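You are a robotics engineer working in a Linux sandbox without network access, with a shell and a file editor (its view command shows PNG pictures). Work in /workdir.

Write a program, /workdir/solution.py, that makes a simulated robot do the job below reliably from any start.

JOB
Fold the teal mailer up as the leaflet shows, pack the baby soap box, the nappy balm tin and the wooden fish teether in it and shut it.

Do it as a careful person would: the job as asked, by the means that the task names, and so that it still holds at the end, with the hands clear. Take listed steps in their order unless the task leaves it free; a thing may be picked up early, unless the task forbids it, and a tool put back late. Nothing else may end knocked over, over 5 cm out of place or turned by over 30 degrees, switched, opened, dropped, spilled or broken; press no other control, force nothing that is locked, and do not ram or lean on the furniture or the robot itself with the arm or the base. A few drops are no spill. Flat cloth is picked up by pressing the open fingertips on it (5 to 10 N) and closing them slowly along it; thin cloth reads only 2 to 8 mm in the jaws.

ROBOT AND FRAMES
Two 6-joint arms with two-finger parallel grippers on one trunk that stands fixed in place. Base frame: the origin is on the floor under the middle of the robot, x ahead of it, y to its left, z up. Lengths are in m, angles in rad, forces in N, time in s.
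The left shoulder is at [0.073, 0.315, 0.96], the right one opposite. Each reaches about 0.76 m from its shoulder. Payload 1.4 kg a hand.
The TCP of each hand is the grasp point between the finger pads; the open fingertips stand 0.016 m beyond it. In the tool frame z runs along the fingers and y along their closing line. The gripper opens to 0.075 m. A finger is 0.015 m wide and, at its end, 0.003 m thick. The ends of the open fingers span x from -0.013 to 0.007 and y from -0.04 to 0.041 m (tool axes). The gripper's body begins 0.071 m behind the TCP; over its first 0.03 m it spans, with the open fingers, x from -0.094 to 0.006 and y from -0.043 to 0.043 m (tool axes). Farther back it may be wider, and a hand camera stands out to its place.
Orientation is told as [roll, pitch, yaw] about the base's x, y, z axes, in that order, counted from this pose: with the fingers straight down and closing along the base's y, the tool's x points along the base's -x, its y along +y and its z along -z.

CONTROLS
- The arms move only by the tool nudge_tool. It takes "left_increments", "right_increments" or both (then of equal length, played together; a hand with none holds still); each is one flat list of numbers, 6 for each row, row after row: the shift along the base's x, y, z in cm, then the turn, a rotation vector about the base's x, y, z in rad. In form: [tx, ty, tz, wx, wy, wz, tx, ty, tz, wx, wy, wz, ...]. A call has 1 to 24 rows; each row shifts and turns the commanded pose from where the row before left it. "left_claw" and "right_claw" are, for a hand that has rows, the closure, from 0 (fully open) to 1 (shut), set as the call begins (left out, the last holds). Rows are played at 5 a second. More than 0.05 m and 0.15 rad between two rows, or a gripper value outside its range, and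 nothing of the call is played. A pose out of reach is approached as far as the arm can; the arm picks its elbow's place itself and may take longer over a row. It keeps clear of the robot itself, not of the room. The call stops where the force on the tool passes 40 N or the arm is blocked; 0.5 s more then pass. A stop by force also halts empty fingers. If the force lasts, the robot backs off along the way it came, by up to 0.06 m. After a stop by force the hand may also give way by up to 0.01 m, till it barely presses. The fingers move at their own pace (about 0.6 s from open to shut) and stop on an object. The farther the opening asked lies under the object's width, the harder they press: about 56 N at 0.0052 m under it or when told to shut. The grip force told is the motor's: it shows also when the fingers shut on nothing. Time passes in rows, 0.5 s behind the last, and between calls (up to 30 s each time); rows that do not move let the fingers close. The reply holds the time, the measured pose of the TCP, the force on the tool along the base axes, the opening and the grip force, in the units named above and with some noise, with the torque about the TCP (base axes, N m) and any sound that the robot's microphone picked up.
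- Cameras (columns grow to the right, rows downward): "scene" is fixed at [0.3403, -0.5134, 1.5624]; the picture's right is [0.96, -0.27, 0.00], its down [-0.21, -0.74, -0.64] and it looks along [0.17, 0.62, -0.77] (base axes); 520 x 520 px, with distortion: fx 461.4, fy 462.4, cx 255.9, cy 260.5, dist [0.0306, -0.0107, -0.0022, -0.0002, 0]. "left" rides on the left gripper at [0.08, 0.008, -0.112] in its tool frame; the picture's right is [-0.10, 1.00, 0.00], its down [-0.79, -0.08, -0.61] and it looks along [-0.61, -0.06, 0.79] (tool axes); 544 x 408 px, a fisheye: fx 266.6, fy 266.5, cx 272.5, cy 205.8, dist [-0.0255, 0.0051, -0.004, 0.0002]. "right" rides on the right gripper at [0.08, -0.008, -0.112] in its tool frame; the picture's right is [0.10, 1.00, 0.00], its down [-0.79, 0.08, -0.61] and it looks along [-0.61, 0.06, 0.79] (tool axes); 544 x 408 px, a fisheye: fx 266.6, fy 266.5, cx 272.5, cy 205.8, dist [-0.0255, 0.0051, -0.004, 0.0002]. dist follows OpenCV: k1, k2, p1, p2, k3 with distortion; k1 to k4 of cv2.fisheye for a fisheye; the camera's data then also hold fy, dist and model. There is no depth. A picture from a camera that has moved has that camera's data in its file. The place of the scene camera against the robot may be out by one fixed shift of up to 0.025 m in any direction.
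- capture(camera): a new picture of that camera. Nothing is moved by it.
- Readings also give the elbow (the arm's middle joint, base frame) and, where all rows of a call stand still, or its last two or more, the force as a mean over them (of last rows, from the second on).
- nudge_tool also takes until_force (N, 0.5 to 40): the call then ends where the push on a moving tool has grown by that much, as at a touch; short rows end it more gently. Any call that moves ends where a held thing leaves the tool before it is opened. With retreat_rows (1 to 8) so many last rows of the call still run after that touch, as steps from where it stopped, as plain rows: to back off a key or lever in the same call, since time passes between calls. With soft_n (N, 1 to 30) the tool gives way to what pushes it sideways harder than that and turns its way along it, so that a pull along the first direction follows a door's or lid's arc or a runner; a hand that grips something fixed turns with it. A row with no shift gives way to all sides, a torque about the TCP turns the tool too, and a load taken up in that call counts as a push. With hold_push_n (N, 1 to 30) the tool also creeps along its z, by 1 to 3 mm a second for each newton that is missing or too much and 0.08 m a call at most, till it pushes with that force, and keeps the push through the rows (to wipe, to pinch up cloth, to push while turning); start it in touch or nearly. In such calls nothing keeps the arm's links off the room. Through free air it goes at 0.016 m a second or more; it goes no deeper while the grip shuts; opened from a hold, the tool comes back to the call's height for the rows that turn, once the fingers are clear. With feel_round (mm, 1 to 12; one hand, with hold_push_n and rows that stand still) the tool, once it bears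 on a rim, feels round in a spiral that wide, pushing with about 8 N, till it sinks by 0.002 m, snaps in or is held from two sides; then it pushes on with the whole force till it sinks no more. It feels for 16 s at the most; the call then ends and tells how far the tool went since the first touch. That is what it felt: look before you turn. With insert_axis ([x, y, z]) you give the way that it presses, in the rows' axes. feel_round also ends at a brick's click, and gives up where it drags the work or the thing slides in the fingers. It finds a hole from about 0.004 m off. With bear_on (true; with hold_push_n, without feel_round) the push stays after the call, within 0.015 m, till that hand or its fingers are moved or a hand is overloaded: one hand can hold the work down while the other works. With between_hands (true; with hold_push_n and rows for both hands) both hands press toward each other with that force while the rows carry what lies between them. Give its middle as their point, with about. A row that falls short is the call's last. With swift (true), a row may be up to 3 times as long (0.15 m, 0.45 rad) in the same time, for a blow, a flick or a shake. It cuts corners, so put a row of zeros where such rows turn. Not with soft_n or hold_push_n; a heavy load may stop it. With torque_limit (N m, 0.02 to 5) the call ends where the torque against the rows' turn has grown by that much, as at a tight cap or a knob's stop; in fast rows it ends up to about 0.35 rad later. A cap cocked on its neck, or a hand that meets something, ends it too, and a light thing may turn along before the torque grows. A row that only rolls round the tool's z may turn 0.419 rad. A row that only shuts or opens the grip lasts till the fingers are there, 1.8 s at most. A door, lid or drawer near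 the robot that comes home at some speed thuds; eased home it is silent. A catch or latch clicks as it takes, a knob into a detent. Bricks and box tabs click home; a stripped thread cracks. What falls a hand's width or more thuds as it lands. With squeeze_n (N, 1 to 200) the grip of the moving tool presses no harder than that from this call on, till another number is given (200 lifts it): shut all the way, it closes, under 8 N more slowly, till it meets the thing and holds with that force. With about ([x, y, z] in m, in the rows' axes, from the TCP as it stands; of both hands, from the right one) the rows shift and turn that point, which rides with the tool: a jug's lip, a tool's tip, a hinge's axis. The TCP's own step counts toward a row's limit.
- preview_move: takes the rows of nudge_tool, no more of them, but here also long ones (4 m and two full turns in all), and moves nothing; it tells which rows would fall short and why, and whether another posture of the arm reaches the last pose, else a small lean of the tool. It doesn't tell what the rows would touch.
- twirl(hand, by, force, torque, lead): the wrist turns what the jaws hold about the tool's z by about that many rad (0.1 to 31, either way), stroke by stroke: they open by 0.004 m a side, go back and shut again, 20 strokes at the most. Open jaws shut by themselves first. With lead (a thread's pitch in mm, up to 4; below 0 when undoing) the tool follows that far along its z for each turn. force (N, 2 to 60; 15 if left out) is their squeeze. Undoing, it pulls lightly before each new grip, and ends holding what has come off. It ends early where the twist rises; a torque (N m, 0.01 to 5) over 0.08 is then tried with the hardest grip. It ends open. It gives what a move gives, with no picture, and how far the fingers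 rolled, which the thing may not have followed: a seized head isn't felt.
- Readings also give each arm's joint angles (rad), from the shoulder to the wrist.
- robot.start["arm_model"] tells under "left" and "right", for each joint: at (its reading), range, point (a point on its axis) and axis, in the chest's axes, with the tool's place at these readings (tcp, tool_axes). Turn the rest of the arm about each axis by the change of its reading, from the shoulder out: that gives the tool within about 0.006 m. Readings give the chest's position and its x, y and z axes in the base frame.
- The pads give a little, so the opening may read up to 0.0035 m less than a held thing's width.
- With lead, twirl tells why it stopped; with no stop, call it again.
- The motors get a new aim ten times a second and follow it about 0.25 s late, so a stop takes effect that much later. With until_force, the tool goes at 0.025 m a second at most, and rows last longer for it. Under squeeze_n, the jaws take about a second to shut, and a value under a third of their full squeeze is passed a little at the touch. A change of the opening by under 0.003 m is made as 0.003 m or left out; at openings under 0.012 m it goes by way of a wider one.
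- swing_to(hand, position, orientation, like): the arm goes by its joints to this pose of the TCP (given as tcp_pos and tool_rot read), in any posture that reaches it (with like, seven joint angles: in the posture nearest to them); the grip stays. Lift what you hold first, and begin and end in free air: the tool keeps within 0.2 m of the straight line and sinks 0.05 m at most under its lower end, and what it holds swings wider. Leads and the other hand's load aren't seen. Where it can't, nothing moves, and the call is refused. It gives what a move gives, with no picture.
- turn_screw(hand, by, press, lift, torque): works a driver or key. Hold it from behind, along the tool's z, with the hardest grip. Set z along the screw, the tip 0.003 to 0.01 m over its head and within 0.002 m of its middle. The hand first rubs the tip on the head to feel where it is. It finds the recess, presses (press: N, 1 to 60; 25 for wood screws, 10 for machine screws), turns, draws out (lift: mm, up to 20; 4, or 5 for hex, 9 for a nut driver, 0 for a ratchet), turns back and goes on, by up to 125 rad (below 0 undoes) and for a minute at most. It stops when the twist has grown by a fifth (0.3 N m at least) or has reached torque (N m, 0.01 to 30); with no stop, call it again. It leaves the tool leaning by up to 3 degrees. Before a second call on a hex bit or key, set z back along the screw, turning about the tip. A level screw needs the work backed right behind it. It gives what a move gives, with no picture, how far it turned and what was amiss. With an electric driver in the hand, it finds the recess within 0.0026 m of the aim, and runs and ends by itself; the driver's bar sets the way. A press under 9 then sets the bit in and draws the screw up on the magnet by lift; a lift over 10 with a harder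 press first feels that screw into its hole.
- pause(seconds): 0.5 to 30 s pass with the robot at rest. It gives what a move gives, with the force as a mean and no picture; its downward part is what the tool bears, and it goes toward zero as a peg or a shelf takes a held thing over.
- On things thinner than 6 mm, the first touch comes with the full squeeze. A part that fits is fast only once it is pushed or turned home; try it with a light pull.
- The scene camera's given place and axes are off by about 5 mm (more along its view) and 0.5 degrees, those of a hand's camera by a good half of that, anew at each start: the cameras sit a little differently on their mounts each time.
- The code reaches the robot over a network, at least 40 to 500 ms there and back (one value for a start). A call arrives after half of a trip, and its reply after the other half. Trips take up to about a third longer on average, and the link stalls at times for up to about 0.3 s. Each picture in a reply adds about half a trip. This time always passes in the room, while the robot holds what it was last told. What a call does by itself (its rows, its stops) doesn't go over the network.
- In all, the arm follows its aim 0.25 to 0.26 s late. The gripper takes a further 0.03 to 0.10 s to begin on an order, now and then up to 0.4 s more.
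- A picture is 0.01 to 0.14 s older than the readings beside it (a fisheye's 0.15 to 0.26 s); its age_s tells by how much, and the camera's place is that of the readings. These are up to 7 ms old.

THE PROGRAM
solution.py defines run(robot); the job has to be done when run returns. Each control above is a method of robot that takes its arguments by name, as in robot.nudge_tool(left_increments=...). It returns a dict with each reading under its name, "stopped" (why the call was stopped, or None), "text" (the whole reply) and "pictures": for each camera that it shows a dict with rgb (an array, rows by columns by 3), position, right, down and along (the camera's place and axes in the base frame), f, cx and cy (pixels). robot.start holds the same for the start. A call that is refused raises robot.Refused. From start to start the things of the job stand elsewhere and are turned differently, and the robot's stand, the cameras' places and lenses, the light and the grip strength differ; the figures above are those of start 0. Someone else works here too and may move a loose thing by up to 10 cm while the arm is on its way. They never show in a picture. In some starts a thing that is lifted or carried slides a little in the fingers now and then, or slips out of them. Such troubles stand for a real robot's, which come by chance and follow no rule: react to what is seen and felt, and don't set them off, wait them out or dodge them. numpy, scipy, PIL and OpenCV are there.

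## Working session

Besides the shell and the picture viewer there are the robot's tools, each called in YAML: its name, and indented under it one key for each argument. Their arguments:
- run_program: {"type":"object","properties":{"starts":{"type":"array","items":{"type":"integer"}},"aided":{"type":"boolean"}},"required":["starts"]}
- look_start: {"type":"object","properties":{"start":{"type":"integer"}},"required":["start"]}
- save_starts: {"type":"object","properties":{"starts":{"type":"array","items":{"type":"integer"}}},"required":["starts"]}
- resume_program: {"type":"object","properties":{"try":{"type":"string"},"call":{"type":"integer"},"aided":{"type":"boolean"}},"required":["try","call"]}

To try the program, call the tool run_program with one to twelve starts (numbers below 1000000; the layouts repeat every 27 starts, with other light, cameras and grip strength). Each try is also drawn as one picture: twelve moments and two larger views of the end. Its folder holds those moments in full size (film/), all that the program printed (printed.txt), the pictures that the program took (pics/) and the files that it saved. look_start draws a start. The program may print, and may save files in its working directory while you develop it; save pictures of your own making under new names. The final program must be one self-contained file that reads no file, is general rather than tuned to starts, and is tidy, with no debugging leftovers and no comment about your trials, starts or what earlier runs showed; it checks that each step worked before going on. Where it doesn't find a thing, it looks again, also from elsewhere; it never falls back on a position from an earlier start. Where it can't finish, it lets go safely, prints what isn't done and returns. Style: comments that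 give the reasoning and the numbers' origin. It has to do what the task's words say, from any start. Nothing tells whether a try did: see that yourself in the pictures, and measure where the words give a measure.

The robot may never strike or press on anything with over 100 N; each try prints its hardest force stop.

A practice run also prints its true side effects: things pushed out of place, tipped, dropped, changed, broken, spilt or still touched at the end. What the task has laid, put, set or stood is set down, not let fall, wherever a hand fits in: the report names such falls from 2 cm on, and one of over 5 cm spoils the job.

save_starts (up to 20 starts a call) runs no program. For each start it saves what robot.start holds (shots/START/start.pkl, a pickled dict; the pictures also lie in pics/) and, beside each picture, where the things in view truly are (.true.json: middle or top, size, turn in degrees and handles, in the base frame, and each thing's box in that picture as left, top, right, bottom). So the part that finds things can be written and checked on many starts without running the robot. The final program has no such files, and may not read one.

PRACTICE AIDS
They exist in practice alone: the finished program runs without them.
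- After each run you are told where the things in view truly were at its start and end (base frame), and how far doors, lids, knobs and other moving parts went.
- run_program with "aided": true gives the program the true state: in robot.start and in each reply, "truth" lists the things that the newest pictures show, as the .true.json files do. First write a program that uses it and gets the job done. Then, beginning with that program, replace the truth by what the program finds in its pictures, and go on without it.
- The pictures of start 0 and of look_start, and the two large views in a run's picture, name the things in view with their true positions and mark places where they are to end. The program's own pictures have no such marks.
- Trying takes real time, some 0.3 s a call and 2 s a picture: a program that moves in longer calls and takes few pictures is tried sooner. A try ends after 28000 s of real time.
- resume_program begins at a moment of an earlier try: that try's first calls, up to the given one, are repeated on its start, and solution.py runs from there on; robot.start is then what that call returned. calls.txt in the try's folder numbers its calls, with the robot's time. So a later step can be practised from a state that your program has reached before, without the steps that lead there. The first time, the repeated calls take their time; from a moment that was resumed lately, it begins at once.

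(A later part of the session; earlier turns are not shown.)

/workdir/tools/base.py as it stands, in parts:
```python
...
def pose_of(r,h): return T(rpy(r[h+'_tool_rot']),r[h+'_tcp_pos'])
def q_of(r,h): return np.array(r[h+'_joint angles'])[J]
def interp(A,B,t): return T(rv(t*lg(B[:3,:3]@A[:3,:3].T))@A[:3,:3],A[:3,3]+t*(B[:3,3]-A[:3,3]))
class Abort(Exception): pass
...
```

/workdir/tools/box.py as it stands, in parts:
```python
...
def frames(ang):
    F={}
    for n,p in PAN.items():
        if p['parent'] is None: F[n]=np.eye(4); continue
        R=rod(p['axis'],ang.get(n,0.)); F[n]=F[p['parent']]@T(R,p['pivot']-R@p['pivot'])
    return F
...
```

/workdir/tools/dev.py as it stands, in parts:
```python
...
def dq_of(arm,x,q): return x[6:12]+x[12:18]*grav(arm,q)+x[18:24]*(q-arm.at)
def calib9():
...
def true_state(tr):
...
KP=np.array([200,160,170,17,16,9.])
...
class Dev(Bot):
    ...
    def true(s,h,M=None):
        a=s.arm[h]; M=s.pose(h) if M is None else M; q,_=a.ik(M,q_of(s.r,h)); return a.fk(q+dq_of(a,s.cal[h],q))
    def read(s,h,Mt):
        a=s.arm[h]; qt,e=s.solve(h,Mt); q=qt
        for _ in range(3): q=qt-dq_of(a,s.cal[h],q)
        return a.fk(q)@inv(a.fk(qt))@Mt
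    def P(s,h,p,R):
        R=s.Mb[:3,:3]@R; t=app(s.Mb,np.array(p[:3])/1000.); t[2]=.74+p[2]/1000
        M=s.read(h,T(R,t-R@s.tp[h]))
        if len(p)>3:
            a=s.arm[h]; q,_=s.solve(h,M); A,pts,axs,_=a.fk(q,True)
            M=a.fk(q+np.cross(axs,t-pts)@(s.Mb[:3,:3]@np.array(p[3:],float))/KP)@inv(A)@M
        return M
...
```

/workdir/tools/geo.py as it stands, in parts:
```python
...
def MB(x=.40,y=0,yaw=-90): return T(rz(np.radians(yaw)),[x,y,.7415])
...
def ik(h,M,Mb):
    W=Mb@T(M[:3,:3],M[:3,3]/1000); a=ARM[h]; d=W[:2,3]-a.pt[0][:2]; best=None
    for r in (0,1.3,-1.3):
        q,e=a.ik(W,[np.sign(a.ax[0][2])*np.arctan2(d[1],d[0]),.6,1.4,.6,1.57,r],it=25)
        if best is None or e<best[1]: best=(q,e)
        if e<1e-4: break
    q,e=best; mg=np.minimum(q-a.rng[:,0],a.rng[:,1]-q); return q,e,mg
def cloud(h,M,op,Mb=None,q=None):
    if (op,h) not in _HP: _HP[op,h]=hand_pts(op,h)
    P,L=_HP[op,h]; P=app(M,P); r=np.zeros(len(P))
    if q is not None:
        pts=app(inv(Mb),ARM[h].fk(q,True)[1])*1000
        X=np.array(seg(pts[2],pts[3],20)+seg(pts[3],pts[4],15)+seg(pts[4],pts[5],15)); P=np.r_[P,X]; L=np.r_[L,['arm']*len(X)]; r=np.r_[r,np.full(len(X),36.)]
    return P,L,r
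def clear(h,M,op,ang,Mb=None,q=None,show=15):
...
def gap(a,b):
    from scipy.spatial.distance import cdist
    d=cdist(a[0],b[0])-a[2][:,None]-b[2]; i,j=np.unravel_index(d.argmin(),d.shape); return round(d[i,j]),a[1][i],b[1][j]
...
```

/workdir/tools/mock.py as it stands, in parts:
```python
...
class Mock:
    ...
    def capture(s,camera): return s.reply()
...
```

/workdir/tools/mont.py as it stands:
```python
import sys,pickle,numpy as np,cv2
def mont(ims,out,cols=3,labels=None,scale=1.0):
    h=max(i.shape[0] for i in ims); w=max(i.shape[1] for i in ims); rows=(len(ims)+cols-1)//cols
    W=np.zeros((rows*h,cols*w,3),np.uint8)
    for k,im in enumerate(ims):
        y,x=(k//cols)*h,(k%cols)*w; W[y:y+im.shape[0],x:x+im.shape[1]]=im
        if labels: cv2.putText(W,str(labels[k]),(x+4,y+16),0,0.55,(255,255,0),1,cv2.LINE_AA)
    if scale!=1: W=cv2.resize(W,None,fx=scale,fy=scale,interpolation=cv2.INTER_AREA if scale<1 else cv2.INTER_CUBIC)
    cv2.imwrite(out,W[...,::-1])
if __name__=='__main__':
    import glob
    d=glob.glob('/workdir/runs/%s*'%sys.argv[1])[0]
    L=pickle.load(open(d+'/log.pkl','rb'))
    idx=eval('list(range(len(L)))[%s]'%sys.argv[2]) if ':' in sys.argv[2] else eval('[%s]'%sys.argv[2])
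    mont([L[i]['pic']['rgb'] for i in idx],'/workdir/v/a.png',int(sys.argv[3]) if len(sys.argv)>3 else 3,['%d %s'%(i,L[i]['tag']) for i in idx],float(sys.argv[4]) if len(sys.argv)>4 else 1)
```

```bash
cd /workdir; cat > tools/mo.py <<'E'
"""motion layer, second version: poses in the box frame in mm, z = 0 on the table"""
from dev import *
HZ=1.4
def Rx(a): return rod((1,0,0),np.radians(a))
def Ry(a): return rod((0,1,0),np.radians(a))
def Rz(a): return rod((0,0,1),np.radians(a))
def att(cam,back=0,side=0): return Rz(cam)@Rx(-side)@Ry(back)@np.diag([1.,-1,-1])
def at(tip,R,off=0):
    """frame at the finger tip; off: shift of that tip from the hand's middle along tool y"""
    return T(R,np.array(tip,float)-R[:,1]*off)
MIR=np.diag([-1.,1,1,1]); FLY=np.diag([1.,-1,1,1])
def mirror(M): return MIR@M@FLY
def panel(n,ang):
    F=frames({k:np.radians(v) for k,v in ang.items()})[n]; return T(F[:3,:3],F[:3,3]*1000+[0,0,HZ])
TIPT=np.array([.002,0,.0165])
class Hand:
    def __init__(s,job,name,st):
        s.job=job; s.name=name; s.arm=Arm(st,name); s.cmd=pose_of(job.r,name); s.q=q_of(job.r,name); s.bias=np.zeros(3); s.op=1000*job.r[name+'_opening']
        s.cal=calib9()[name]; s.goal=s.now(); s.f=np.zeros(3)
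    def now(s):
        a=s.arm; M=pose_of(s.job.r,s.name); q,_=a.ik(M,q_of(s.job.r,s.name)); W=inv(s.job.Mb)@a.fk(q+dq_of(a,s.cal,q))
        return T(W[:3,:3],1000*app(W,TIPT))
    def tip(s): return s.now()[:3,3]
    def force(s): return s.job.Mb[:3,:3].T@np.array(s.job.r.get(s.name+'_mean force',s.job.r[s.name+'_wrist_force']))
    def command(s,M,f):
        a=s.arm; W=s.job.Mb@T(M[:3,:3],M[:3,3]/1000); t=W[:3,3].copy(); W[:3,3]-=W[:3,:3]@TIPT
        qt,e=a.ik(W,s.q)
        if e>1e-3: print('  unreachable',s.name,np.round(M[:3,3]),np.round(qt,2),round(e,3))
        s.q=q=qt
        for _ in range(2): q=qt-dq_of(a,s.cal,q)
        A,pts,axs,_=a.fk(q,True); C=a.fk(q+np.cross(axs,t-pts)@(s.job.Mb[:3,:3]@f)/KP); C[:3,3]-=s.bias
        return C
    def rows(s,keys,step):
        out=[]; s.goal=s.goal if s.goal is not None else s.now()
        for k in keys:
            M,f=k if isinstance(k,tuple) else (k,(0,0,0)); f=np.array(f,float); A=s.goal
            n=int(max(1,np.ceil(np.linalg.norm(M[:3,3]-A[:3,3])/step),np.ceil(np.linalg.norm(lg(M[:3,:3]@A[:3,:3].T))/min(.12,step*.012))))
            out+=[s.command(interp(A,M,(i+1)/n),s.f+(f-s.f)*(i+1)/n) for i in range(n)]; s.goal=M; s.f=f
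        return out
    def move(s,*keys,step=10,op=None,**kw): return s.job.play({s:s.rows(keys,step)},{s:op},**kw)
    def travel(s,*keys,op=None):
        s.move(*keys,step=35,op=op); s.bias+=.5*(pose_of(s.job.r,s.name)[:3,3]-s.cmd[:3,3]-s.bias)
    def grip(s,op,**kw): return s.job.play({s:[s.cmd]},{s:op},**kw)
    def press(s,M,n):
        s.move(shift(M,0,0,9),(shift(M,0,0,-2),(0,0,-n/3)),step=6); P=M.copy(); P[2,3]=s.tip()[2]
        s.move((P,(0,0,-n))); print('  press',np.round(s.tip(),1),np.round(s.force()))
    def back(s,d,step=12,op=None):
        M=s.goal; s.move(T(M[:3,:3],M[:3,3]-M[:3,2]*d),step=step,op=op)
def shift(M,*d): return T(M[:3,:3],M[:3,3]+d)
class Job:
    def __init__(s,robot,start=9):
        st=pickle.load(open('/workdir/shots/%d/start.pkl'%start,'rb')); s.robot=robot; s.r=robot.start; s.log=[]; s.ang={k:0. for k in HINGES}; s.n=0
        s.Mb=None; s.truth(s.r); s.L=Hand(s,'left',st); s.R=Hand(s,'right',st)
    def truth(s,r):
        Mb,ang=true_state(r.get('truth')); s.ang.update(ang); s.seen=ang
        if Mb is not None:
            Mb[2,3]=.74; s.Mnow=Mb
            if s.Mb is None: s.Mb=Mb
    def sync(s):
        D=inv(s.Mnow)@s.Mb; D[:3,3]*=1000; s.Mb=s.Mnow
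        for h in (s.L,s.R): h.goal=D@h.goal
    def call(s,f,**a):
        s.r=getattr(s.robot,f)(**a); s.n+=1; s.truth(s.r)
        extra=[l for l in s.r['text'].split('\n') if not l.startswith(('time_s','left_','right_','chest','left joints','right joints','stops so far'))]
        if extra: print('  !',extra)
        return extra
    def play(s,paths,ops={},**kw):
        n=max(len(p) for p in paths.values()); inc={}
        for h,p in paths.items():
            rows=[]
            for B in p:
                A=h.cmd; d=np.r_[100*(B[:3,3]-A[:3,3]),lg(B[:3,:3]@A[:3,:3].T)]; h.cmd=B
                m=int(max(1,np.ceil(np.linalg.norm(d[:3])/4.8),np.ceil(np.linalg.norm(d[3:])/.145))); rows+=[d/m]*m
            inc[h]=rows
        n=max(len(r) for r in inc.values())
        for k in range(0,n,24):
            a={}
            for h,rows in inc.items():
                a[h.name+'_increments']=[float(x) for r in (rows+[np.zeros(6)]*n)[k:min(n,k+24)] for x in r]
                if ops.get(h) is not None: a[h.name+'_claw']=1-ops[h]/75; h.op=ops[h]
            extra=s.call('nudge_tool',**a,**kw)
            if s.r['stopped'] or any('short' in l for l in extra):
                for h in paths: h.cmd=pose_of(s.r,h.name); h.goal=h.now(); h.f=np.zeros(3); h.q=q_of(s.r,h.name)
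                raise Abort()
    def snap(s,c,tag=''):
        r=s.robot.capture(camera=c); s.n+=1; s.truth(r)
        s.log.append(dict(tag=tag,cam=c,pic=r['pictures'][c],r={k:v for k,v in s.r.items() if k not in('pictures','text')},truth=r.get('truth'),ang=dict(s.ang),Mb=s.Mnow))
    def say(s,tag,h=None,keys=''):
        d=inv(s.Mb)@s.Mnow
        print('#%d'%s.n,tag,*([np.round(h.tip()).astype(int),'F',np.round(h.force()).astype(int)] if h else []),' '.join('%s=%s'%(k,round(s.seen[k]) if k in s.seen else '?') for k in keys.split()),'box',np.round(1000*d[:2,3]).astype(int),round(np.degrees(np.arctan2(d[1,0],d[0,0]))))
def guarded(f):
    def run(robot):
        j=Job(robot)
        try: f(j,j.L,j.R)
        except Abort:
            import traceback; print('ABORT at',[(os.path.basename(x.filename),x.lineno) for x in traceback.extract_tb(sys.exc_info()[2]) if 'solution' in x.filename or 'steps' in x.filename])
            for c in ('scene','left','right'): j.snap(c,'abort')
        print('calls',j.n,{k:round(v) for k,v in j.ang.items() if abs(v)>1})
        pickle.dump(j.log,open('log.pkl','wb'))
    return run
E
cat >> tools/geo.py <<'E'
from mo import att,at,panel,mirror,shift,Rx,Ry,Rz
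def chk(tag,h,M,ang={},op=0,Mb=MB(.41),show=15):
    M=T(M[:3,:3],M[:3,3]-M[:3,:3]@[2,0,16.5]-[0,0,1.4]); q,e,mg=ik(h,M,Mb); c=clear(h,M,op,ang,Mb,q,show)
    print('%-10s'%tag,h[0],np.round(app(M,[2,0,16.5])+[0,0,1.4]).astype(int),'UNREACH %.3f'%e if e>1e-3 else '',np.round(q,1),'mg %.2f'%mg.min(),' '.join('%s:%d(%s%d)'%(k,*v) for k,v in c.items()))
    return cloud(h,M,op,Mb,q)
E
cat > /tmp/a.py <<'E'
import sys; sys.path.insert(0,'/workdir/tools')
from geo import *
a=chk('holdlid','left',at((10,165,3),att(200,40)))
b=chk('scoop','right',at((147,172,0),att(-90,17,12))); print(gap(a,b))
b=chk('wing100','right',at((85,172,35),att(-90,17,40))); print(gap(a,b))
H=at((-60,-28,3),att(205,35))
for back in (17,30):
  G=at((92.3+22,170,0),att(-90,back,90))
  for B,lid,w in ((0,0,50),(20,0,45),(45,0,35),(70,0,20),(90,0,0),(110,-15,-10),(135,-40,-10),(160,-62,-10),(85,-28,0),(85,-28,20)):
    ang=dict(B=B,lid=lid,wR=w); b=chk('pinch%d'%B,'right',panel('wR',ang)@G,ang,3); a=chk('','left',H,ang); print('      ',gap(a,b))
E
python /tmp/a.py
```

```text
holdlid    l [ 10 165   3]  [ 0.4  1.2  1.   0.4  1.1 -0.6] mg 0.88 
scoop      r [147 172   0]  [0.2 1.1 1.  0.7 1.4 0.3] mg 0.85 
(82, np.str_('body'), np.str_('body'))
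wing100    r [ 85 172  35]  [0.2 1.1 1.1 0.4 1.  0.4] mg 0.95 
(55, np.str_('body'), np.str_('body'))
pinch0     r [106 170  18]  [0.1 1.1 1.2 0.4 1.  0.4] mg 0.93 wR:0(f+111)
           l [-60 -28   3]  [ 0.5  0.5  2.2 -0.1  1.2 -0.5] mg 0.85 
       (189, np.str_('f-1'), np.str_('cam'))
pinch20    r [108 158  56]  [ 0.1  0.8  1.7 -0.2  0.9  0.4] mg 0.89 wR:0(f+13)
           l [-60 -28   3]  [ 0.5  0.5  2.2 -0.1  1.2 -0.5] mg 0.85 
       (189, np.str_('f-1'), np.str_('cam'))
pinch45    r [110 127  92]  [ 0.1  0.8  2.1 -1.1  0.8  0.4] mg 0.47 wR:0(f+13)
           l [-60 -28   3]  [ 0.5  0.5  2.2 -0.1  1.2 -0.5] mg 0.85 
       (183, np.str_('f-1'), np.str_('body'))
pinch70    r [113  87 113] UNREACH 0.113 [ 0.   1.   2.2 -1.5  0.5  0.7] mg 0.00 wR:0(f+13) table:-6(cam0)
           l [-60 -28   3]  [ 0.5  0.5  2.2 -0.1  1.2 -0.5] mg 0.85 
       (163, np.str_('f+1'), np.str_('f+1'))
pinch90    r [114  54 117] UNREACH 0.403 [-0.   1.5  1.8 -1.5  0.3  1.6] mg 0.00 wR:0(f+13) table:-75(arm0)
           l [-60 -28   3]  [ 0.5  0.5  2.2 -0.1  1.2 -0.5] mg 0.85 
       (152, np.str_('f+1'), np.str_('f+1'))
pinch110   r [114  33 114] UNREACH 0.157 [ 0.   1.8  0.1  1.5  0.  -2.1] mg 0.00 wR:0(f-129) table:-17(cam0)
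           l [-60 -28   3]  [ 0.5  0.5  2.2 -0.1  1.2 -0.5] mg 0.85 lid:2(body131) tuck:10(body158)
       (143, np.str_('f-1'), np.str_('f+1'))
pinch135   r [114  12 101] UNREACH 0.163 [ 0.   1.8  0.3  1.5  0.  -2.1] mg 0.00 wR:0(f-121) table:-30(cam0)
           l [-60 -28   3]  [ 0.5  0.5  2.2 -0.1  1.2 -0.5] mg 0.85 lid:-1(f+1116) tuck:-3(arm201) wL:1(body138)
       (136, np.str_('f-1'), np.str_('f+1'))
pinch160   r [114  -5  79] UNREACH 0.189 [ 0.   1.9  0.2  1.5  0.  -2.1] mg 0.00 wR:0(f-111) table:-55(arm0)
           l [-60 -28   3]  [ 0.5  0.5  2.2 -0.1  1.2 -0.5] mg 0.85 lid:-1(f+172) tuck:-11(arm185) wL:-1(body101)
       (137, np.str_('f-1'), np.str_('f-1'))
pinch85    r [114  91 108] UNREACH 0.203 [-0.   1.4  1.6 -1.5  0.3  1.6] mg 0.00 wR:0(f+15) table:-16(cam0)
           l [-60 -28   3]  [ 0.5  0.5  2.2 -0.1  1.2 -0.5] mg 0.85 
       (167, np.str_('f+1'), np.str_('f+1'))
pinch85    r [113  84 112] UNREACH 0.038 [ 0.   1.   2.2 -1.5  0.5  0.7] mg 0.00 wR:0(f-129) table:9(cam0)
           l [-60 -28   3]  [ 0.5  0.5  2.2 -0.1  1.2 -0.5] mg 0.85 
       (162, np.str_('f+1'), np.str_('f+1'))
pinch0     r [106 170  18]  [ 0.2  0.9  1.6 -0.1  1.1  0.5] mg 1.05 wR:0(f-13)
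           l [-60 -28   3]  [ 0.5  0.5  2.2 -0.1  1.2 -0.5] mg 0.85 
       (171, np.str_('f-1'), np.str_('cam'))
pinch20    r [108 158  56]  [ 0.2  0.8  2.  -0.7  1.   0.6] mg 0.81 wR:0(f+13)
           l [-60 -28   3]  [ 0.5  0.5  2.2 -0.1  1.2 -0.5] mg 0.85 
       (175, np.str_('f-1'), np.str_('cam'))
pinch45    r [110 127  92] UNREACH 0.009 [ 0.1  0.9  2.2 -1.5  0.9  0.6] mg 0.00 wR:0(f+13) table:1(cam0)
           l [-60 -28   3]  [ 0.5  0.5  2.2 -0.1  1.2 -0.5] mg 0.85 
       (173, np.str_('f-1'), np.str_('body'))
pinch70    r [113  87 113] UNREACH 0.283 [ 0.   1.2  2.4 -1.5  0.7  0.9] mg 0.00 wR:0(f+112) table:-30(cam0)
           l [-60 -28   3]  [ 0.5  0.5  2.2 -0.1  1.2 -0.5] mg 0.85 
       (163, np.str_('f+1'), np.str_('f+1'))
pinch90    r [114  54 117] UNREACH 0.533 [ 0.   1.8  1.8 -1.5  0.6  1.9] mg 0.00 wR:0(f+13) table:-162(arm0)
           l [-60 -28   3]  [ 0.5  0.5  2.2 -0.1  1.2 -0.5] mg 0.85 
       (151, np.str_('f+1'), np.str_('f+1'))
pinch110   r [114  33 114] UNREACH 0.185 [ 0.   1.8  0.2  1.5  0.  -2.1] mg 0.00 wR:0(f-125) table:-39(cam0)
           l [-60 -28   3]  [ 0.5  0.5  2.2 -0.1  1.2 -0.5] mg 0.85 lid:2(body131) tuck:10(body158)
       (142, np.str_('f-1'), np.str_('f+1'))
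pinch135   r [114  12 101] UNREACH 0.213 [ 0.   1.7  0.6  1.5  0.  -2.1] mg 0.00 wR:0(f-125) table:-52(cam0)
           l [-60 -28   3]  [ 0.5  0.5  2.2 -0.1  1.2 -0.5] mg 0.85 lid:-1(f+1116) tuck:-3(arm201) wL:1(body138)
       (136, np.str_('f-1'), np.str_('f+1'))
pinch160   r [114  -5  79] UNREACH 0.219 [ 0.   1.9  0.2  1.5  0.  -2.1] mg 0.00 wR:0(f-17) table:-87(arm0)
           l [-60 -28   3]  [ 0.5  0.5  2.2 -0.1  1.2 -0.5] mg 0.85 lid:-1(f+172) tuck:-11(arm185) wL:-1(body101)
       (136, np.str_('f-1'), np.str_('f-1'))
pinch85    r [114  91 108] UNREACH 0.285 [ 0.   1.5  1.9 -1.5  0.5  1.5] mg 0.00 wR:0(f+13) table:-71(arm0)
           l [-60 -28   3]  [ 0.5  0.5  2.2 -0.1  1.2 -0.5] mg 0.85 
       (167, np.str_('f+1'), np.str_('f+1'))
pinch85    r [113  84 112] UNREACH 0.189 [ 0.   1.1  2.3 -1.5  0.7  0.9] mg 0.00 wR:0(f-17) table:-15(cam0)
           l [-60 -28   3]  [ 0.5  0.5  2.2 -0.1  1.2 -0.5] mg 0.85 
       (162, np.str_('f+1'), np.str_('f+1'))
```

```bash
cd /workdir; cat > /tmp/a.py <<'E'
import sys; sys.path.insert(0,'/workdir/tools')
from geo import *
for back in (-15,-25,-35):
  G=at((92.3+22,165,0),att(-90,back,90))
  for B,lid,w in ((0,0,50),(20,0,45),(45,0,40),(70,0,30),(90,0,20),(110,-15,10),(135,-40,0),(160,-62,-10),(85,-28,0)):
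    ang=dict(B=B,lid=lid,wR=w); b=chk('pinch%d'%B,'right',panel('wR',ang)@G,ang,3)
E
python /tmp/a.py
```

```text
pinch0     r [106 165  18] UNREACH 0.080 [0.1 1.4 0.5 1.3 0.9 0. ] mg 0.20 wR:0(f+13)
pinch20    r [108 153  54] UNREACH 0.014 [ 0.1  1.4  0.4  1.2  0.8 -0.1] mg 0.33 wR:0(f+13)
pinch45    r [109 122  90]  [ 0.1  0.8  1.5  0.3  0.8 -0.1] mg 0.76 wR:0(f+17)
pinch70    r [111  82 109]  [ 0.1  0.5  2.1 -0.3  0.7 -0.3] mg 0.63 wR:0(f-138)
pinch90    r [113  46 112]  [ 0.1  0.5  2.3 -0.7  0.5 -0.5] mg 0.48 wR:0(f-116)
pinch110   r [114  26 108]  [ 0.1  0.5  2.3 -0.4  0.4 -0.8] mg 0.33 wR:0(f-13)
pinch135   r [114   8  95]  [ 0.1  0.6  2.1  0.2  0.3 -1.3] mg 0.24 wR:0(f-13)
pinch160   r [114  -4  74]  [ 0.1  0.7  1.8  0.8  0.3 -2. ] mg 0.10 wR:0(f-133)
pinch85    r [114  88 104] UNREACH 0.005 [ 0.   1.3  0.7  1.5  0.2 -1.4] mg 0.00 wR:0(f+13)
pinch0     r [106 165  18] UNREACH 0.095 [ 0.1  1.5  0.5  1.3  0.8 -0.1] mg 0.19 wR:0(f-13) table:13(body0)
pinch20    r [108 153  54] UNREACH 0.050 [ 0.2  1.6  0.   1.5  0.8 -0.2] mg 0.00 wR:0(f+17)
pinch45    r [109 122  90]  [ 0.2  0.9  1.2  0.8  0.8 -0.3] mg 0.78 wR:0(f+116)
pinch70    r [111  82 109]  [ 0.2  0.5  1.9  0.1  0.7 -0.4] mg 0.71 wR:0(f-133)
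pinch90    r [113  46 112]  [ 0.1  0.4  2.2 -0.3  0.6 -0.7] mg 0.61 wR:0(f+17)
pinch110   r [114  26 108]  [ 0.1  0.4  2.2 -0.1  0.5 -1. ] mg 0.50 wR:0(f-111)
pinch135   r [114   8  95]  [ 0.1  0.5  2.1  0.3  0.5 -1.3] mg 0.42 wR:0(f-13)
pinch160   r [114  -4  74]  [ 0.1  0.6  1.9  0.6  0.5 -1.7] mg 0.36 wR:0(f-133)
pinch85    r [114  88 104] UNREACH 0.072 [ 0.1  1.5  0.1  1.5  0.4 -1.4] mg 0.00 wR:0(f-116)
pinch0     r [106 165  18] UNREACH 0.120 [ 0.1  1.5  0.4  1.4  0.8 -0.1] mg 0.18 wR:0(f+121) table:-4(body0)
pinch20    r [108 153  54] UNREACH 0.073 [ 0.2  1.3  0.6  1.3  0.9 -0.3] mg 0.20 wR:0(f+13)
pinch45    r [109 122  90]  [ 0.2  1.2  0.6  1.2  0.9 -0.4] mg 0.29 wR:0(f+19)
pinch70    r [111  82 109]  [ 0.2  0.6  1.6  0.5  0.8 -0.5] mg 0.81 wR:0(f-17)
pinch90    r [113  46 112]  [ 0.2  0.4  2.1  0.   0.8 -0.8] mg 0.76 wR:0(f+19)
pinch110   r [114  26 108]  [ 0.2  0.4  2.1  0.1  0.7 -1. ] mg 0.68 wR:0(f-111)
pinch135   r [114   8  95]  [ 0.2  0.4  2.   0.3  0.6 -1.3] mg 0.61 wR:0(f-116)
pinch160   r [114  -4  74]  [ 0.2  0.5  2.   0.5  0.6 -1.6] mg 0.50 wR:0(f-129)
pinch85    r [114  88 104] UNREACH 0.113 [ 0.1  1.3  0.5  1.5  0.6 -1.4] mg 0.02 wR:0(f+117)
```

```bash
cd /workdir; head -14 runs/024_start9/calls.txt | cut -c1-200; head -20 runs/024_start9/printed.txt | cut -c1-250; python -c "
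import json
for t in json.load(open('shots/9/pics/000_scene.true.json'))['things']:
    if 'mailer ' not in t['name']: print(t)"
```

```text
1 2.3 s nudge_tool
2 5.4 s nudge_tool
3 7.6 s nudge_tool
4 11.2 s nudge_tool
5 14.7 s nudge_tool
6 16.4 s nudge_tool
7 18.8 s nudge_tool
8 22.6 s nudge_tool
9 25.4 s nudge_tool
10 25.6 s capture
11 28.3 s nudge_tool
12 32.1 s nudge_tool
13 33.2 s nudge_tool
14 34.2 s nudge_tool
drag [-3.4 -8.1  2. ] F [-1 -2  6]  box [ 0 16] 0
[0.3388, -0.0012, 0.76]
drag [-5.   6.7  1.2] F [-2 -6  5]  box [ 0 42] 1
[0.3807, -0.0012, 0.7593]
press [ 8.5 54.4 -3.3] [-7.  1. 21.]
n 9
== 20 16 10 table -0.3 [-10.1  -3.5  30.7]
[[-116.2 -108.   -88.9]
 [   3.6    7.2   16.3]
 [ -16.9   -8.4   -0.2]
 [  22.3    7.1   -1.3]
 [   0.1   -0.2   -0.2]]
off [  25.7 -130.5   15.4] F [-2  2 -2] F=0 box [2 2] 1
-0.2
== 10 0 12 table -0.4 [-6.9 -5.1 30.8]
[[-110.5 -110.2 -110.2 -110.  -109.5 -110.3 -109.9 -109.6 -108.9 -109.1 -108.8]
 [   3.8    4.6    5.2    6.9   10.    12.6   15.1   18.7   22.7   25.3   30.9]
 [  -9.5  -10.6   -8.4   -6.4   -5.2   -6.    -7.5   -7.    -7.2   -6.9   -7.3]
 [   8.9    1.4   -2.3   -2.1   -2.3   -2.3   -2.9   -2.8   -2.6   -2.2   -1.4]
 [  -0.2    0.2    0.3    0.9    1.7    2.2    2.5    3.3    4.1    4.1    5.3]]
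{'name': 'teal mailer', 'centre': [0.333, 0.003, 0.741], 'size': [0.206, 0.108, 0.003], 'yaw': -91.0, 'tilt': 0, 'foot_top_z': [0.74, 0.743], 'box': [207, 235, 292, 293]}
{'name': 'baby soap box', 'centre': [0.469, 0.451, 0.749], 'size': [0.075, 0.048, 0.019], 'yaw': 64.0, 'tilt': 0, 'foot_top_z': [0.74, 0.759], 'box': [64, 166, 101, 199]}
{'name': 'nappy balm tin', 'centre': [0.491, 0.267, 0.749], 'size': [0.05, 0.05, 0.019], 'yaw': -99.0, 'tilt': 0, 'foot_top_z': [0.74, 0.759]}
{'name': 'wooden fish teether', 'centre': [0.286, -0.413, 0.749], 'size': [0.088, 0.046, 0.018], 'yaw': 152.0, 'tilt': 0, 'foot_top_z': [0.74, 0.758], 'box': [405, 289, 435, 323]}
```

```bash
cd /workdir; cat > tools/steps.py <<'E'
from mo import *
def park(h):
    M=at((230,-60,170),att(-70,15,10)); h.travel(M if h.name=='right' else mirror(M))
def scoop(j,h,F,u,length,rise,R,n=10):
    """F: frame on the hinge, x towards the free edge, z up; the edge is rubbed upward"""
    def P(a,r,z=0): a=np.radians(a); return T(F[:3,:3]@R,app(F,[r*np.cos(a),u,r*np.sin(a)+z]))
    def f(a,n): a=np.radians(a); return F[:3,:3]@[-n*np.cos(a),0,-n*np.sin(a)]
    h.travel(P(0,length+9,40),op=0); h.move(P(0,length+9,7),P(0,length+9,-4),step=6); j.say('table',h)
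    z=(inv(F)@h.now())[2,3]
    h.move(P(0,length+9,z+.5),(P(0,length+1,z+.5),f(0,n)),step=4); j.say('edge',h)
    r=(inv(F)@h.now())[0,3]
    h.move(*[(P(a,r,z),f(a,n)) for a in np.linspace(0,rise,6)[1:]],step=3); j.say('lifted',h,'wR F iR iL')
    h.move(P(rise,r+14,z),step=6); h.move(P(rise,r+14,z+20))
def frame(u,v,az): return T(Rz(az),(u,v,0))
E
cat > solution.py <<'E'
import sys; sys.path.insert(0,'/workdir/tools')
from steps import *
@guarded
def run(j,L,R):
    park(R)
    A=att(-90); L.travel(at((0,-20,40),A),op=50); L.move(at((0,-20,10),A),at((0,-20,2),A),step=6)
    for k in range(4):
        e=.41-j.Mnow[0,3]
        if e<.004: break
        d=min(4.8,100*e/.62)/11
        j.call('nudge_tool',left_increments=[0.]*18+[d,0,0,0,0,0]*11,hold_push_n=6.); j.say('drag',L)
    L.cmd=pose_of(j.r,'left'); L.goal=L.now(); L.bias*=0; L.travel(shift(L.goal,0,0,50),op=0); j.snap('scene'); j.sync(); print(j.Mb[:3,3])
    H=at((10,165,3),att(200,40)); L.travel(shift(H,0,0,40)); L.press(H,20)
    scoop(j,R,frame(92.3,172,0),0,48.7,42,att(-90,17,12)); j.snap('right','wing'); j.say('wing',R,'wR B lid')
    L.move(shift(H,0,0,30)); H=at((-62,-28,3),att(212,35)); L.travel(shift(H,0,0,40)); L.press(H,22); j.snap('scene','hold'); j.sync(); j.snap('left','hold')
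    j.say('held',L,'wR B lid')
E

```

```text
(no output)
```

run_program:
  starts: [9]
  aided: true

```text
start 9: the program ran to its end; ended at 28 s after 14 calls; force stops 1, the hardest at 80 N; side effects: none; picture: runs/025_start9/film.png
truly, at the start (base frame, m): teal mailer middle [0.333, 0.003, 0.741], turned -91.0 degrees; baby soap box middle [0.469, 0.451, 0.749], turned 64.0 degrees; teal mailer inside top [0.337, 0.003, 0.743], turned -91.0 degrees; nappy balm tin middle [0.491, 0.267, 0.749], turned -99.0 degrees; wooden fish teether middle [0.286, -0.413, 0.749], turned 152.0 degrees; teal mailer right outer wall middle [0.33, -0.13, 0.741], turned to -0.0 degrees (shut 90.0, open 0.0); teal mailer right wall top middle [0.329, -0.162, 0.741], turned to 0.0 degrees (shut 90.0, open 0.0); teal mailer right front ear middle [0.249, -0.119, 0.741], turned to -0.0 degrees (shut 90.0, open 0.0); teal mailer right back ear middle [0.412, -0.123, 0.741], turned to 0.0 degrees (shut 90.0, open 0.0); teal mailer right inner wall middle [0.329, -0.194, 0.741], turned to 0.0 degrees (shut 90.0, open 0.0); teal mailer front wall middle [0.25, 0.005, 0.741], turned to 0.0 degrees (shut 90.0, open 0.0); teal mailer back wall middle [0.416, 0.001, 0.741], turned to -0.0 degrees (shut 90.0, open 0.0); teal mailer left wall top middle [0.337, 0.167, 0.741], turned to 0.0 degrees (shut 90.0, open 0.0); teal mailer left outer wall middle [0.336, 0.135, 0.741], turned to -0.0 degrees (shut 90.0, open 0.0); teal mailer left front ear middle [0.254, 0.128, 0.741], turned to -0.0 degrees (shut 90.0, open 0.0); teal mailer left inner wall middle [0.338, 0.199, 0.741], turned to 0.0 degrees (shut 90.0, open 0.0)
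truly, at the end (base frame, m): teal mailer middle [0.404, -0.006, 0.742], turned -88.0 degrees; baby soap box middle [0.469, 0.451, 0.749], turned 64.0 degrees; teal mailer inside top [0.408, -0.006, 0.743], turned -88.0 degrees; nappy balm tin middle [0.491, 0.267, 0.749], turned -99.0 degrees; wooden fish teether middle [0.286, -0.413, 0.749], turned 152.0 degrees; teal mailer lid middle [0.568, 0.0, 0.742], turned to -0.1 degrees (shut 90.0, open 0.0); teal mailer tuck flap middle [0.646, 0.003, 0.742], turned to -0.0 degrees (shut 90.0, open 0.0); teal mailer back wall middle [0.487, -0.003, 0.742], turned to 0.1 degrees (shut 90.0, open 0.0); teal mailer right lid wing middle [0.574, -0.113, 0.742], turned to 0.1 degrees (shut 90.0, open 0.0); teal mailer left lid wing middle [0.565, 0.113, 0.742], turned to 0.0 degrees (shut 90.0, open 0.0); teal mailer right back ear middle [0.491, -0.127, 0.742], turned to 0.0 degrees (shut 90.0, open 0.0); teal mailer left back ear middle [0.481, 0.12, 0.742], turned to 0.3 degrees (shut 90.0, open 0.0); mailer leaflet middle [0.765, 0.062, 0.873], turned -84.0 degrees; teal mailer right front ear middle [0.328, -0.133, 0.742], turned to 0.0 degrees (shut 90.0, open 0.0); teal mailer right outer wall middle [0.409, -0.139, 0.742], turned to 0.1 degrees (shut 90.0, open 0.0); teal mailer left outer wall middle [0.399, 0.126, 0.742], turned to 0.3 degrees (shut 90.0, open 0.0)
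truly, parts that move: teal mailer right outer wall turns from 90 (shut) to 0 (open) degrees: -0 at the start, -0 to 0.1 on the way, 0.1 at the end; teal mailer right wall top turns from 90 (shut) to 0 (open) degrees: 0 at the start, 0 to 0 on the way, -0 at the end; teal mailer right front ear turns from 90 (shut) to 0 (open) degrees: -0 at the start, -0 to -0 on the way, 0 at the end; teal mailer right back ear turns from 90 (shut) to 0 (open) degrees: 0 at the start, 0 to 0 on the way, 0 at the end; teal mailer right inner wall turns from 90 (shut) to 0 (open) degrees: 0 at the start, 0 to 0 on the way, -0 at the end; teal mailer front wall turns from 90 (shut) to 0 (open) degrees: 0 at the start, 0 to 0.1 on the way, 0.1 at the end; teal mailer back wall turns from 90 (shut) to 0 (open) degrees: -0 at the start, -0 to 0.1 on the way, 0.1 at the end; teal mailer left wall top turns from 90 (shut) to 0 (open) degrees: 0 at the start, 0 to 0 on the way, 0 at the end
#4 drag [-1 12  2] F [-2 -4  8]  box [ 2 19] 1
#5 drag [-4 58  1] F [-3 -6  5]  box [ 2 49] 2
#6 drag [-5 96  2] F [-2 -8  6]  box [ 3 64] 3
  ! ["left hand out of reach, approached as far as the arm can: row 10 (row 10: the arm can't take that pose from this posture; short by 0.0 m and 0.0 rad)", 'stopped in row 11 (left hand): the force on the tool passed its limit at 80 N (the readings are from after the stop); the commanded pose is now the measured one']
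#7 drag [  7 112   5] F [3 7 9]  box [ 7 71] 4
  unreachable left [  7. 112.  30.] [0.59 1.42 0.31 1.44 1.49 0.58] 0.001
  unreachable left [  7. 112.  55.] [0.59 1.38 0.29 1.49 1.49 0.58] 0.03
[ 0.404  -0.0064  0.74  ]
  ! ['stopped in row 8 (left hand): the arm was blocked; the commanded pose is now the measured one']
ABORT at [('solution.py', 13)]
calls 14 {}
```

```bash
cd /workdir; cat runs/025_start9/calls.txt; python tools/mont.py 025 0: 2; python - <<'E'
import json,glob
for s in range(27):
    o={}
    for f in glob.glob('/workdir/shots/%d/pics/*.true.json'%s):
        for t in json.load(open(f))['things']:
            if t['name'] in('teal mailer','mailer leaflet'): o[t['name']]=(t['centre'],t['yaw'],t['size'] if 'leaf' in t['name'] else '')
    print(s,o.get('teal mailer'),o.get('mailer leaflet'))
E
```

```text
1 1.7 s nudge_tool
2 4.0 s nudge_tool
3 6.2 s nudge_tool
4 9.7 s nudge_tool
5 13.3 s nudge_tool
6 16.8 s nudge_tool
7 19.6 s nudge_tool
8 20.8 s nudge_tool
9 21.0 s capture
10 24.4 s nudge_tool
11 27.2 s nudge_tool
12 27.5 s capture
13 27.8 s capture
14 28.2 s capture
0 ([0.458, 0.062, 0.741], -74.0, '') None
1 ([0.41, -0.003, 0.741], -109.0, '') None
2 ([0.475, -0.01, 0.741], -78.0, '') None
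3 ([0.425, -0.005, 0.741], -33.0, '') None
4 ([0.388, 0.017, 0.741], -97.0, '') None
5 ([0.35, 0.091, 0.741], -97.0, '') None
6 ([0.453, -0.017, 0.741], -160.0, '') None
7 ([0.384, 0.132, 0.741], -84.0, '') None
8 ([0.377, 0.086, 0.741], -57.0, '') None
9 ([0.333, 0.003, 0.741], -91.0, '') None
10 ([0.413, -0.011, 0.741], -132.0, '') None
11 ([0.424, 0.037, 0.741], -51.0, '') None
12 ([0.448, 0.012, 0.741], -90.0, '') None
13 ([0.377, 0.026, 0.741], -56.0, '') None
14 ([0.34, 0.135, 0.741], -74.0, '') None
15 ([0.398, 0.097, 0.741], -104.0, '') None
16 ([0.451, -0.103, 0.741], -77.0, '') None
17 ([0.399, -0.028, 0.741], -81.0, '') None
18 ([0.563, 0.039, 0.741], 81.0, '') None
19 ([0.481, 0.026, 0.741], -105.0, '') None
20 ([0.362, -0.002, 0.741], -80.0, '') None
21 ([0.467, 0.036, 0.741], -93.0, '') None
22 ([0.54, 0.063, 0.741], 55.0, '') None
23 ([0.353, -0.012, 0.741], -104.0, '') None
24 ([0.383, 0.232, 0.741], -87.0, '') None
25 ([0.37, 0.097, 0.741], -116.0, '') None
26 ([0.521, -0.086, 0.741], 139.0, '') None
```

View /workdir/v/a.png

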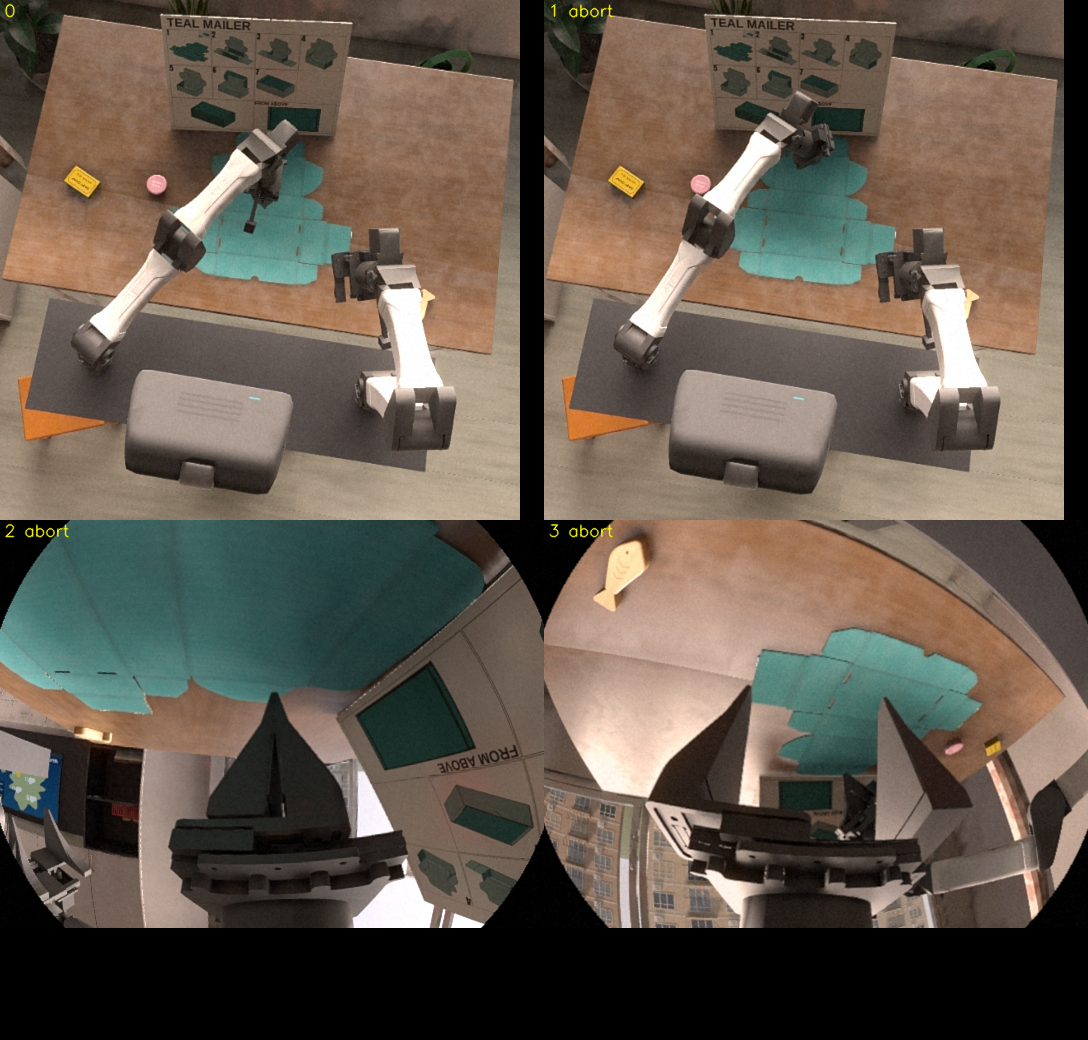

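```bash
cd /workdir; cat > solution.py <<'E'
import sys; sys.path.insert(0,'/workdir/tools')
from steps import *
@guarded
def run(j,L,R):
    L.travel(shift(L.goal,0,0,50),op=0); j.snap('scene'); j.sync(); print(j.Mb[:3,3])
    H=at((10,165,3),att(200,40)); L.travel(shift(H,0,-60,40),shift(H,0,0,40)); L.press(H,20)
    scoop(j,R,frame(92.3,172,0),0,48.7,42,att(-90,17,12)); j.snap('right','wing'); j.say('wing',R,'wR B lid')
    L.move(shift(H,0,0,30)); H=at((-62,-28,3),att(212,35)); L.travel(shift(H,0,0,40)); L.press(H,22); j.snap('scene','hold'); j.sync(); j.snap('left','hold')
    j.say('held',L,'wR B lid')
E

```

```text
(no output)
```

resume_program:
  try: "025_start9"
  call: 5
  aided: true

```text
start 9: the program ran to its end; ended at 24 s after 8 calls; force stops 1, the hardest at 44 N; side effects: gift mailer lid is still touched; picture: runs/026_start9/film.png
truly, at the start (base frame, m): teal mailer middle [0.333, 0.003, 0.741], turned -91.0 degrees; baby soap box middle [0.469, 0.451, 0.749], turned 64.0 degrees; teal mailer inside top [0.337, 0.003, 0.743], turned -91.0 degrees; nappy balm tin middle [0.491, 0.267, 0.749], turned -99.0 degrees; wooden fish teether middle [0.286, -0.413, 0.749], turned 152.0 degrees; teal mailer right outer wall middle [0.33, -0.13, 0.741], turned to -0.0 degrees (shut 90.0, open 0.0); teal mailer right wall top middle [0.329, -0.162, 0.741], turned to 0.0 degrees (shut 90.0, open 0.0); teal mailer right front ear middle [0.249, -0.119, 0.741], turned to -0.0 degrees (shut 90.0, open 0.0); teal mailer right back ear middle [0.412, -0.123, 0.741], turned to 0.0 degrees (shut 90.0, open 0.0); teal mailer right inner wall middle [0.329, -0.194, 0.741], turned to 0.0 degrees (shut 90.0, open 0.0); teal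 mailer front wall middle [0.25, 0.005, 0.741], turned to 0.0 degrees (shut 90.0, open 0.0); teal mailer back wall middle [0.416, 0.001, 0.741], turned to -0.0 degrees (shut 90.0, open 0.0); teal mailer left wall top middle [0.337, 0.167, 0.741], turned to 0.0 degrees (shut 90.0, open 0.0); teal mailer left outer wall middle [0.336, 0.135, 0.741], turned to -0.0 degrees (shut 90.0, open 0.0); teal mailer left front ear middle [0.254, 0.128, 0.741], turned to -0.0 degrees (shut 90.0, open 0.0); teal mailer left inner wall middle [0.338, 0.199, 0.741], turned to 0.0 degrees (shut 90.0, open 0.0)
truly, at the end (base frame, m): teal mailer middle [0.384, -0.001, 0.742], turned -90.0 degrees; baby soap box middle [0.469, 0.451, 0.749], turned 64.0 degrees; teal mailer inside top [0.388, -0.001, 0.743], turned -90.0 degrees; nappy balm tin middle [0.491, 0.267, 0.749], turned -99.0 degrees; wooden fish teether middle [0.286, -0.413, 0.749], turned 152.0 degrees; teal mailer lid middle [0.549, 0.0, 0.741], turned to 0.0 degrees (shut 90.0, open 0.0); teal mailer tuck flap middle [0.627, 0.0, 0.742], turned to 0.2 degrees (shut 90.0, open 0.0); teal mailer back wall middle [0.467, -0.001, 0.741], turned to -0.0 degrees (shut 90.0, open 0.0); teal mailer right lid wing middle [0.55, -0.113, 0.742], turned to 0.3 degrees (shut 90.0, open 0.0); teal mailer left lid wing middle [0.549, 0.113, 0.742], turned to 0.2 degrees (shut 90.0, open 0.0); teal mailer right back ear middle [0.466, -0.124, 0.742], turned to 0.1 degrees (shut 90.0, open 0.0); teal mailer left back ear middle [0.465, 0.123, 0.742], turned to 0.2 degrees (shut 90.0, open 0.0); teal mailer right outer wall middle [0.385, -0.134, 0.742], turned to 0.0 degrees (shut 90.0, open 0.0); teal mailer right front ear middle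 [0.303, -0.125, 0.742], turned to 0.0 degrees (shut 90.0, open 0.0); mailer leaflet middle [0.75, 0.06, 0.873], turned -82.0 degrees; teal mailer left outer wall middle [0.384, 0.132, 0.742], turned to 0.0 degrees (shut 90.0, open 0.0)
truly, parts that move: teal mailer right outer wall turns from 90 (shut) to 0 (open) degrees: -0 at the start, -0 to -0 on the way, 0 at the end; teal mailer right wall top turns from 90 (shut) to 0 (open) degrees: 0 at the start, 0 to 0 on the way, -0 at the end; teal mailer right front ear turns from 90 (shut) to 0 (open) degrees: -0 at the start, -0 to -0 on the way, 0 at the end; teal mailer right back ear turns from 90 (shut) to 0 (open) degrees: 0 at the start, 0 to 0.1 on the way, 0.1 at the end; teal mailer right inner wall turns from 90 (shut) to 0 (open) degrees: 0 at the start, 0 to 0 on the way, -0 at the end; teal mailer front wall turns from 90 (shut) to 0 (open) degrees: 0 at the start, 0 to 0.1 on the way, 0.1 at the end; teal mailer back wall turns from 90 (shut) to 0 (open) degrees: -0 at the start, -0 to -0 on the way, -0 at the end; teal mailer left wall top turns from 90 (shut) to 0 (open) degrees: 0 at the start, 0 to 0 on the way, 0 at the end
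[0.383 0.    0.74 ]
  ! ['stopped in row 2 (left hand): the force on the tool passed its limit at 44 N (the readings are from after the stop); the commanded pose is now the measured one']
ABORT at [('solution.py', 6)]
calls 8 {}
```

```bash
cd /workdir; cat runs/026_start9/calls.txt; python - <<'E'
import sys; sys.path.insert(0,'tools')
from mo import *
L=pickle.load(open('runs/026_start9/log.pkl','rb'))
for l in L[:2]: print({k:v for k,v in l['r'].items() if k.startswith('left')})
E
python tools/mont.py 026 1,2 2
```

```text
1 1.7 s nudge_tool
2 4.0 s nudge_tool
3 6.2 s nudge_tool
4 9.7 s nudge_tool
5 13.3 s nudge_tool
6 14.9 s nudge_tool
7 15.2 s capture
8 18.9 s nudge_tool
9 21.2 s nudge_tool
10 22.7 s nudge_tool
11 22.9 s capture
12 23.3 s capture
13 23.6 s capture
{'left_tcp_pos': [0.4063, -0.0059, 0.7985], 'left_tool_rot': [-0.04, -0.002, 0.025], 'left_wrist_force': [0.9, -0.5, -1.0], 'left_wrist_torque': [-0.07, -0.07, 0.02], 'left_opening': 0.0, 'left_finger_force': 39.6, 'left_joint angles': [0.653, 1.014, 0.0, 1.04, 1.061, 1.541, 0.679], 'left_elbow': [0.2541, 0.1519, 1.1001], "left joints allow a turn about the tool's z of": [2.793, -1.396]}
{'left_tcp_pos': [0.5439, -0.0095, 0.763], 'left_tool_rot': [-0.098, -0.843, -1.135], 'left_wrist_force': [-1.5, 0.5, 7.1], 'left_wrist_torque': [-0.03, 0.04, 0.02], 'left_opening': 0.0, 'left_finger_force': 0.0, 'left_joint angles': [0.442, 1.033, 0.0, 1.323, 0.129, 0.99, -0.532], 'left_elbow': [0.2828, 0.1941, 1.095], "left joints allow a turn about the tool's z of": [1.396, -2.618]}
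```

View /workdir/v/a.png

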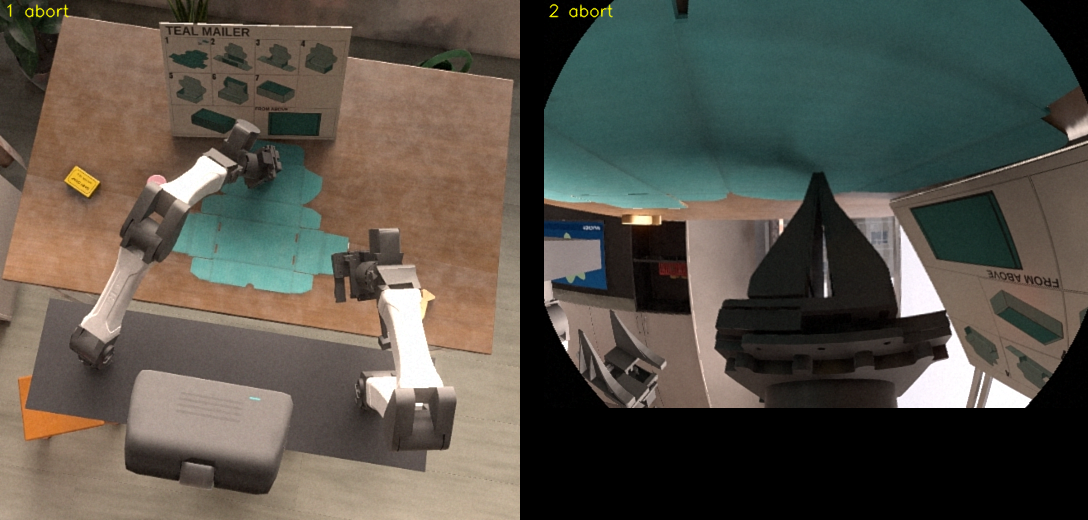

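```bash
cd /workdir; python - <<'E'
import re
s=open('tools/mo.py').read()
a=s.index("    def press(s,M,n):"); b=s.index("    def back(s,d")
s=s[:a]+'''    def touch(s,M,n=None,deep=7):
        """down on to M in small steps; afterwards goal and f describe the contact as it is"""
        s.move(shift(M,0,0,5),step=10); f0=min(2,s.force()[2])
        for d in np.arange(2.5,-deep,-2.2):
            s.move(shift(M,0,0,d))
            if s.force()[2]-f0>5.5: break
        P=M.copy(); P[2,3]=s.tip()[2]; s.rebase(P,(0,0,-s.force()[2]))
        if n is not None: s.move((P,(0,0,-n)))
        print('  touch',np.round(s.tip(),1),np.round(s.force()),np.round(s.bias*1000,1)); return P
    def rebase(s,M,f=(0,0,0)):
        s.goal=M; s.f=np.array(f,float); s.bias+=s.command(M,s.f)[:3,3]-s.cmd[:3,3]
'''+s[b:]
s=s.replace("s.cal=calib9()[name]; s.goal=s.now(); s.f=np.zeros(3)","""s.cal=calib9()[name]; s.goal=s.now(); s.f=np.zeros(3)
        if np.linalg.norm(s.force())>6:
            s.f=-s.force(); s.cmd=s.command(s.goal,s.f)""")
open('tools/mo.py','w').write(s)
s=open('tools/steps.py').read()
s=s.replace("""h.move(P(0,length+9,7),P(0,length+9,-4),step=6); j.say('table',h)
    z=(inv(F)@h.now())[2,3]
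    h.move(P(0,length+9,z+.5),(P(0,length+1,z+.5),f(0,n)),step=4)""","""z=h.touch(P(0,length+9))[2,3]
    h.move((P(0,length+9,z),(0,0,-1)),(P(0,length+1,z),f(0,n)+[0,0,-1]),step=4)""")
open('tools/steps.py','w').write(s)
E
sed -i 's/L.press(/L.touch(/g' solution.py
```

```text
(no output)
```

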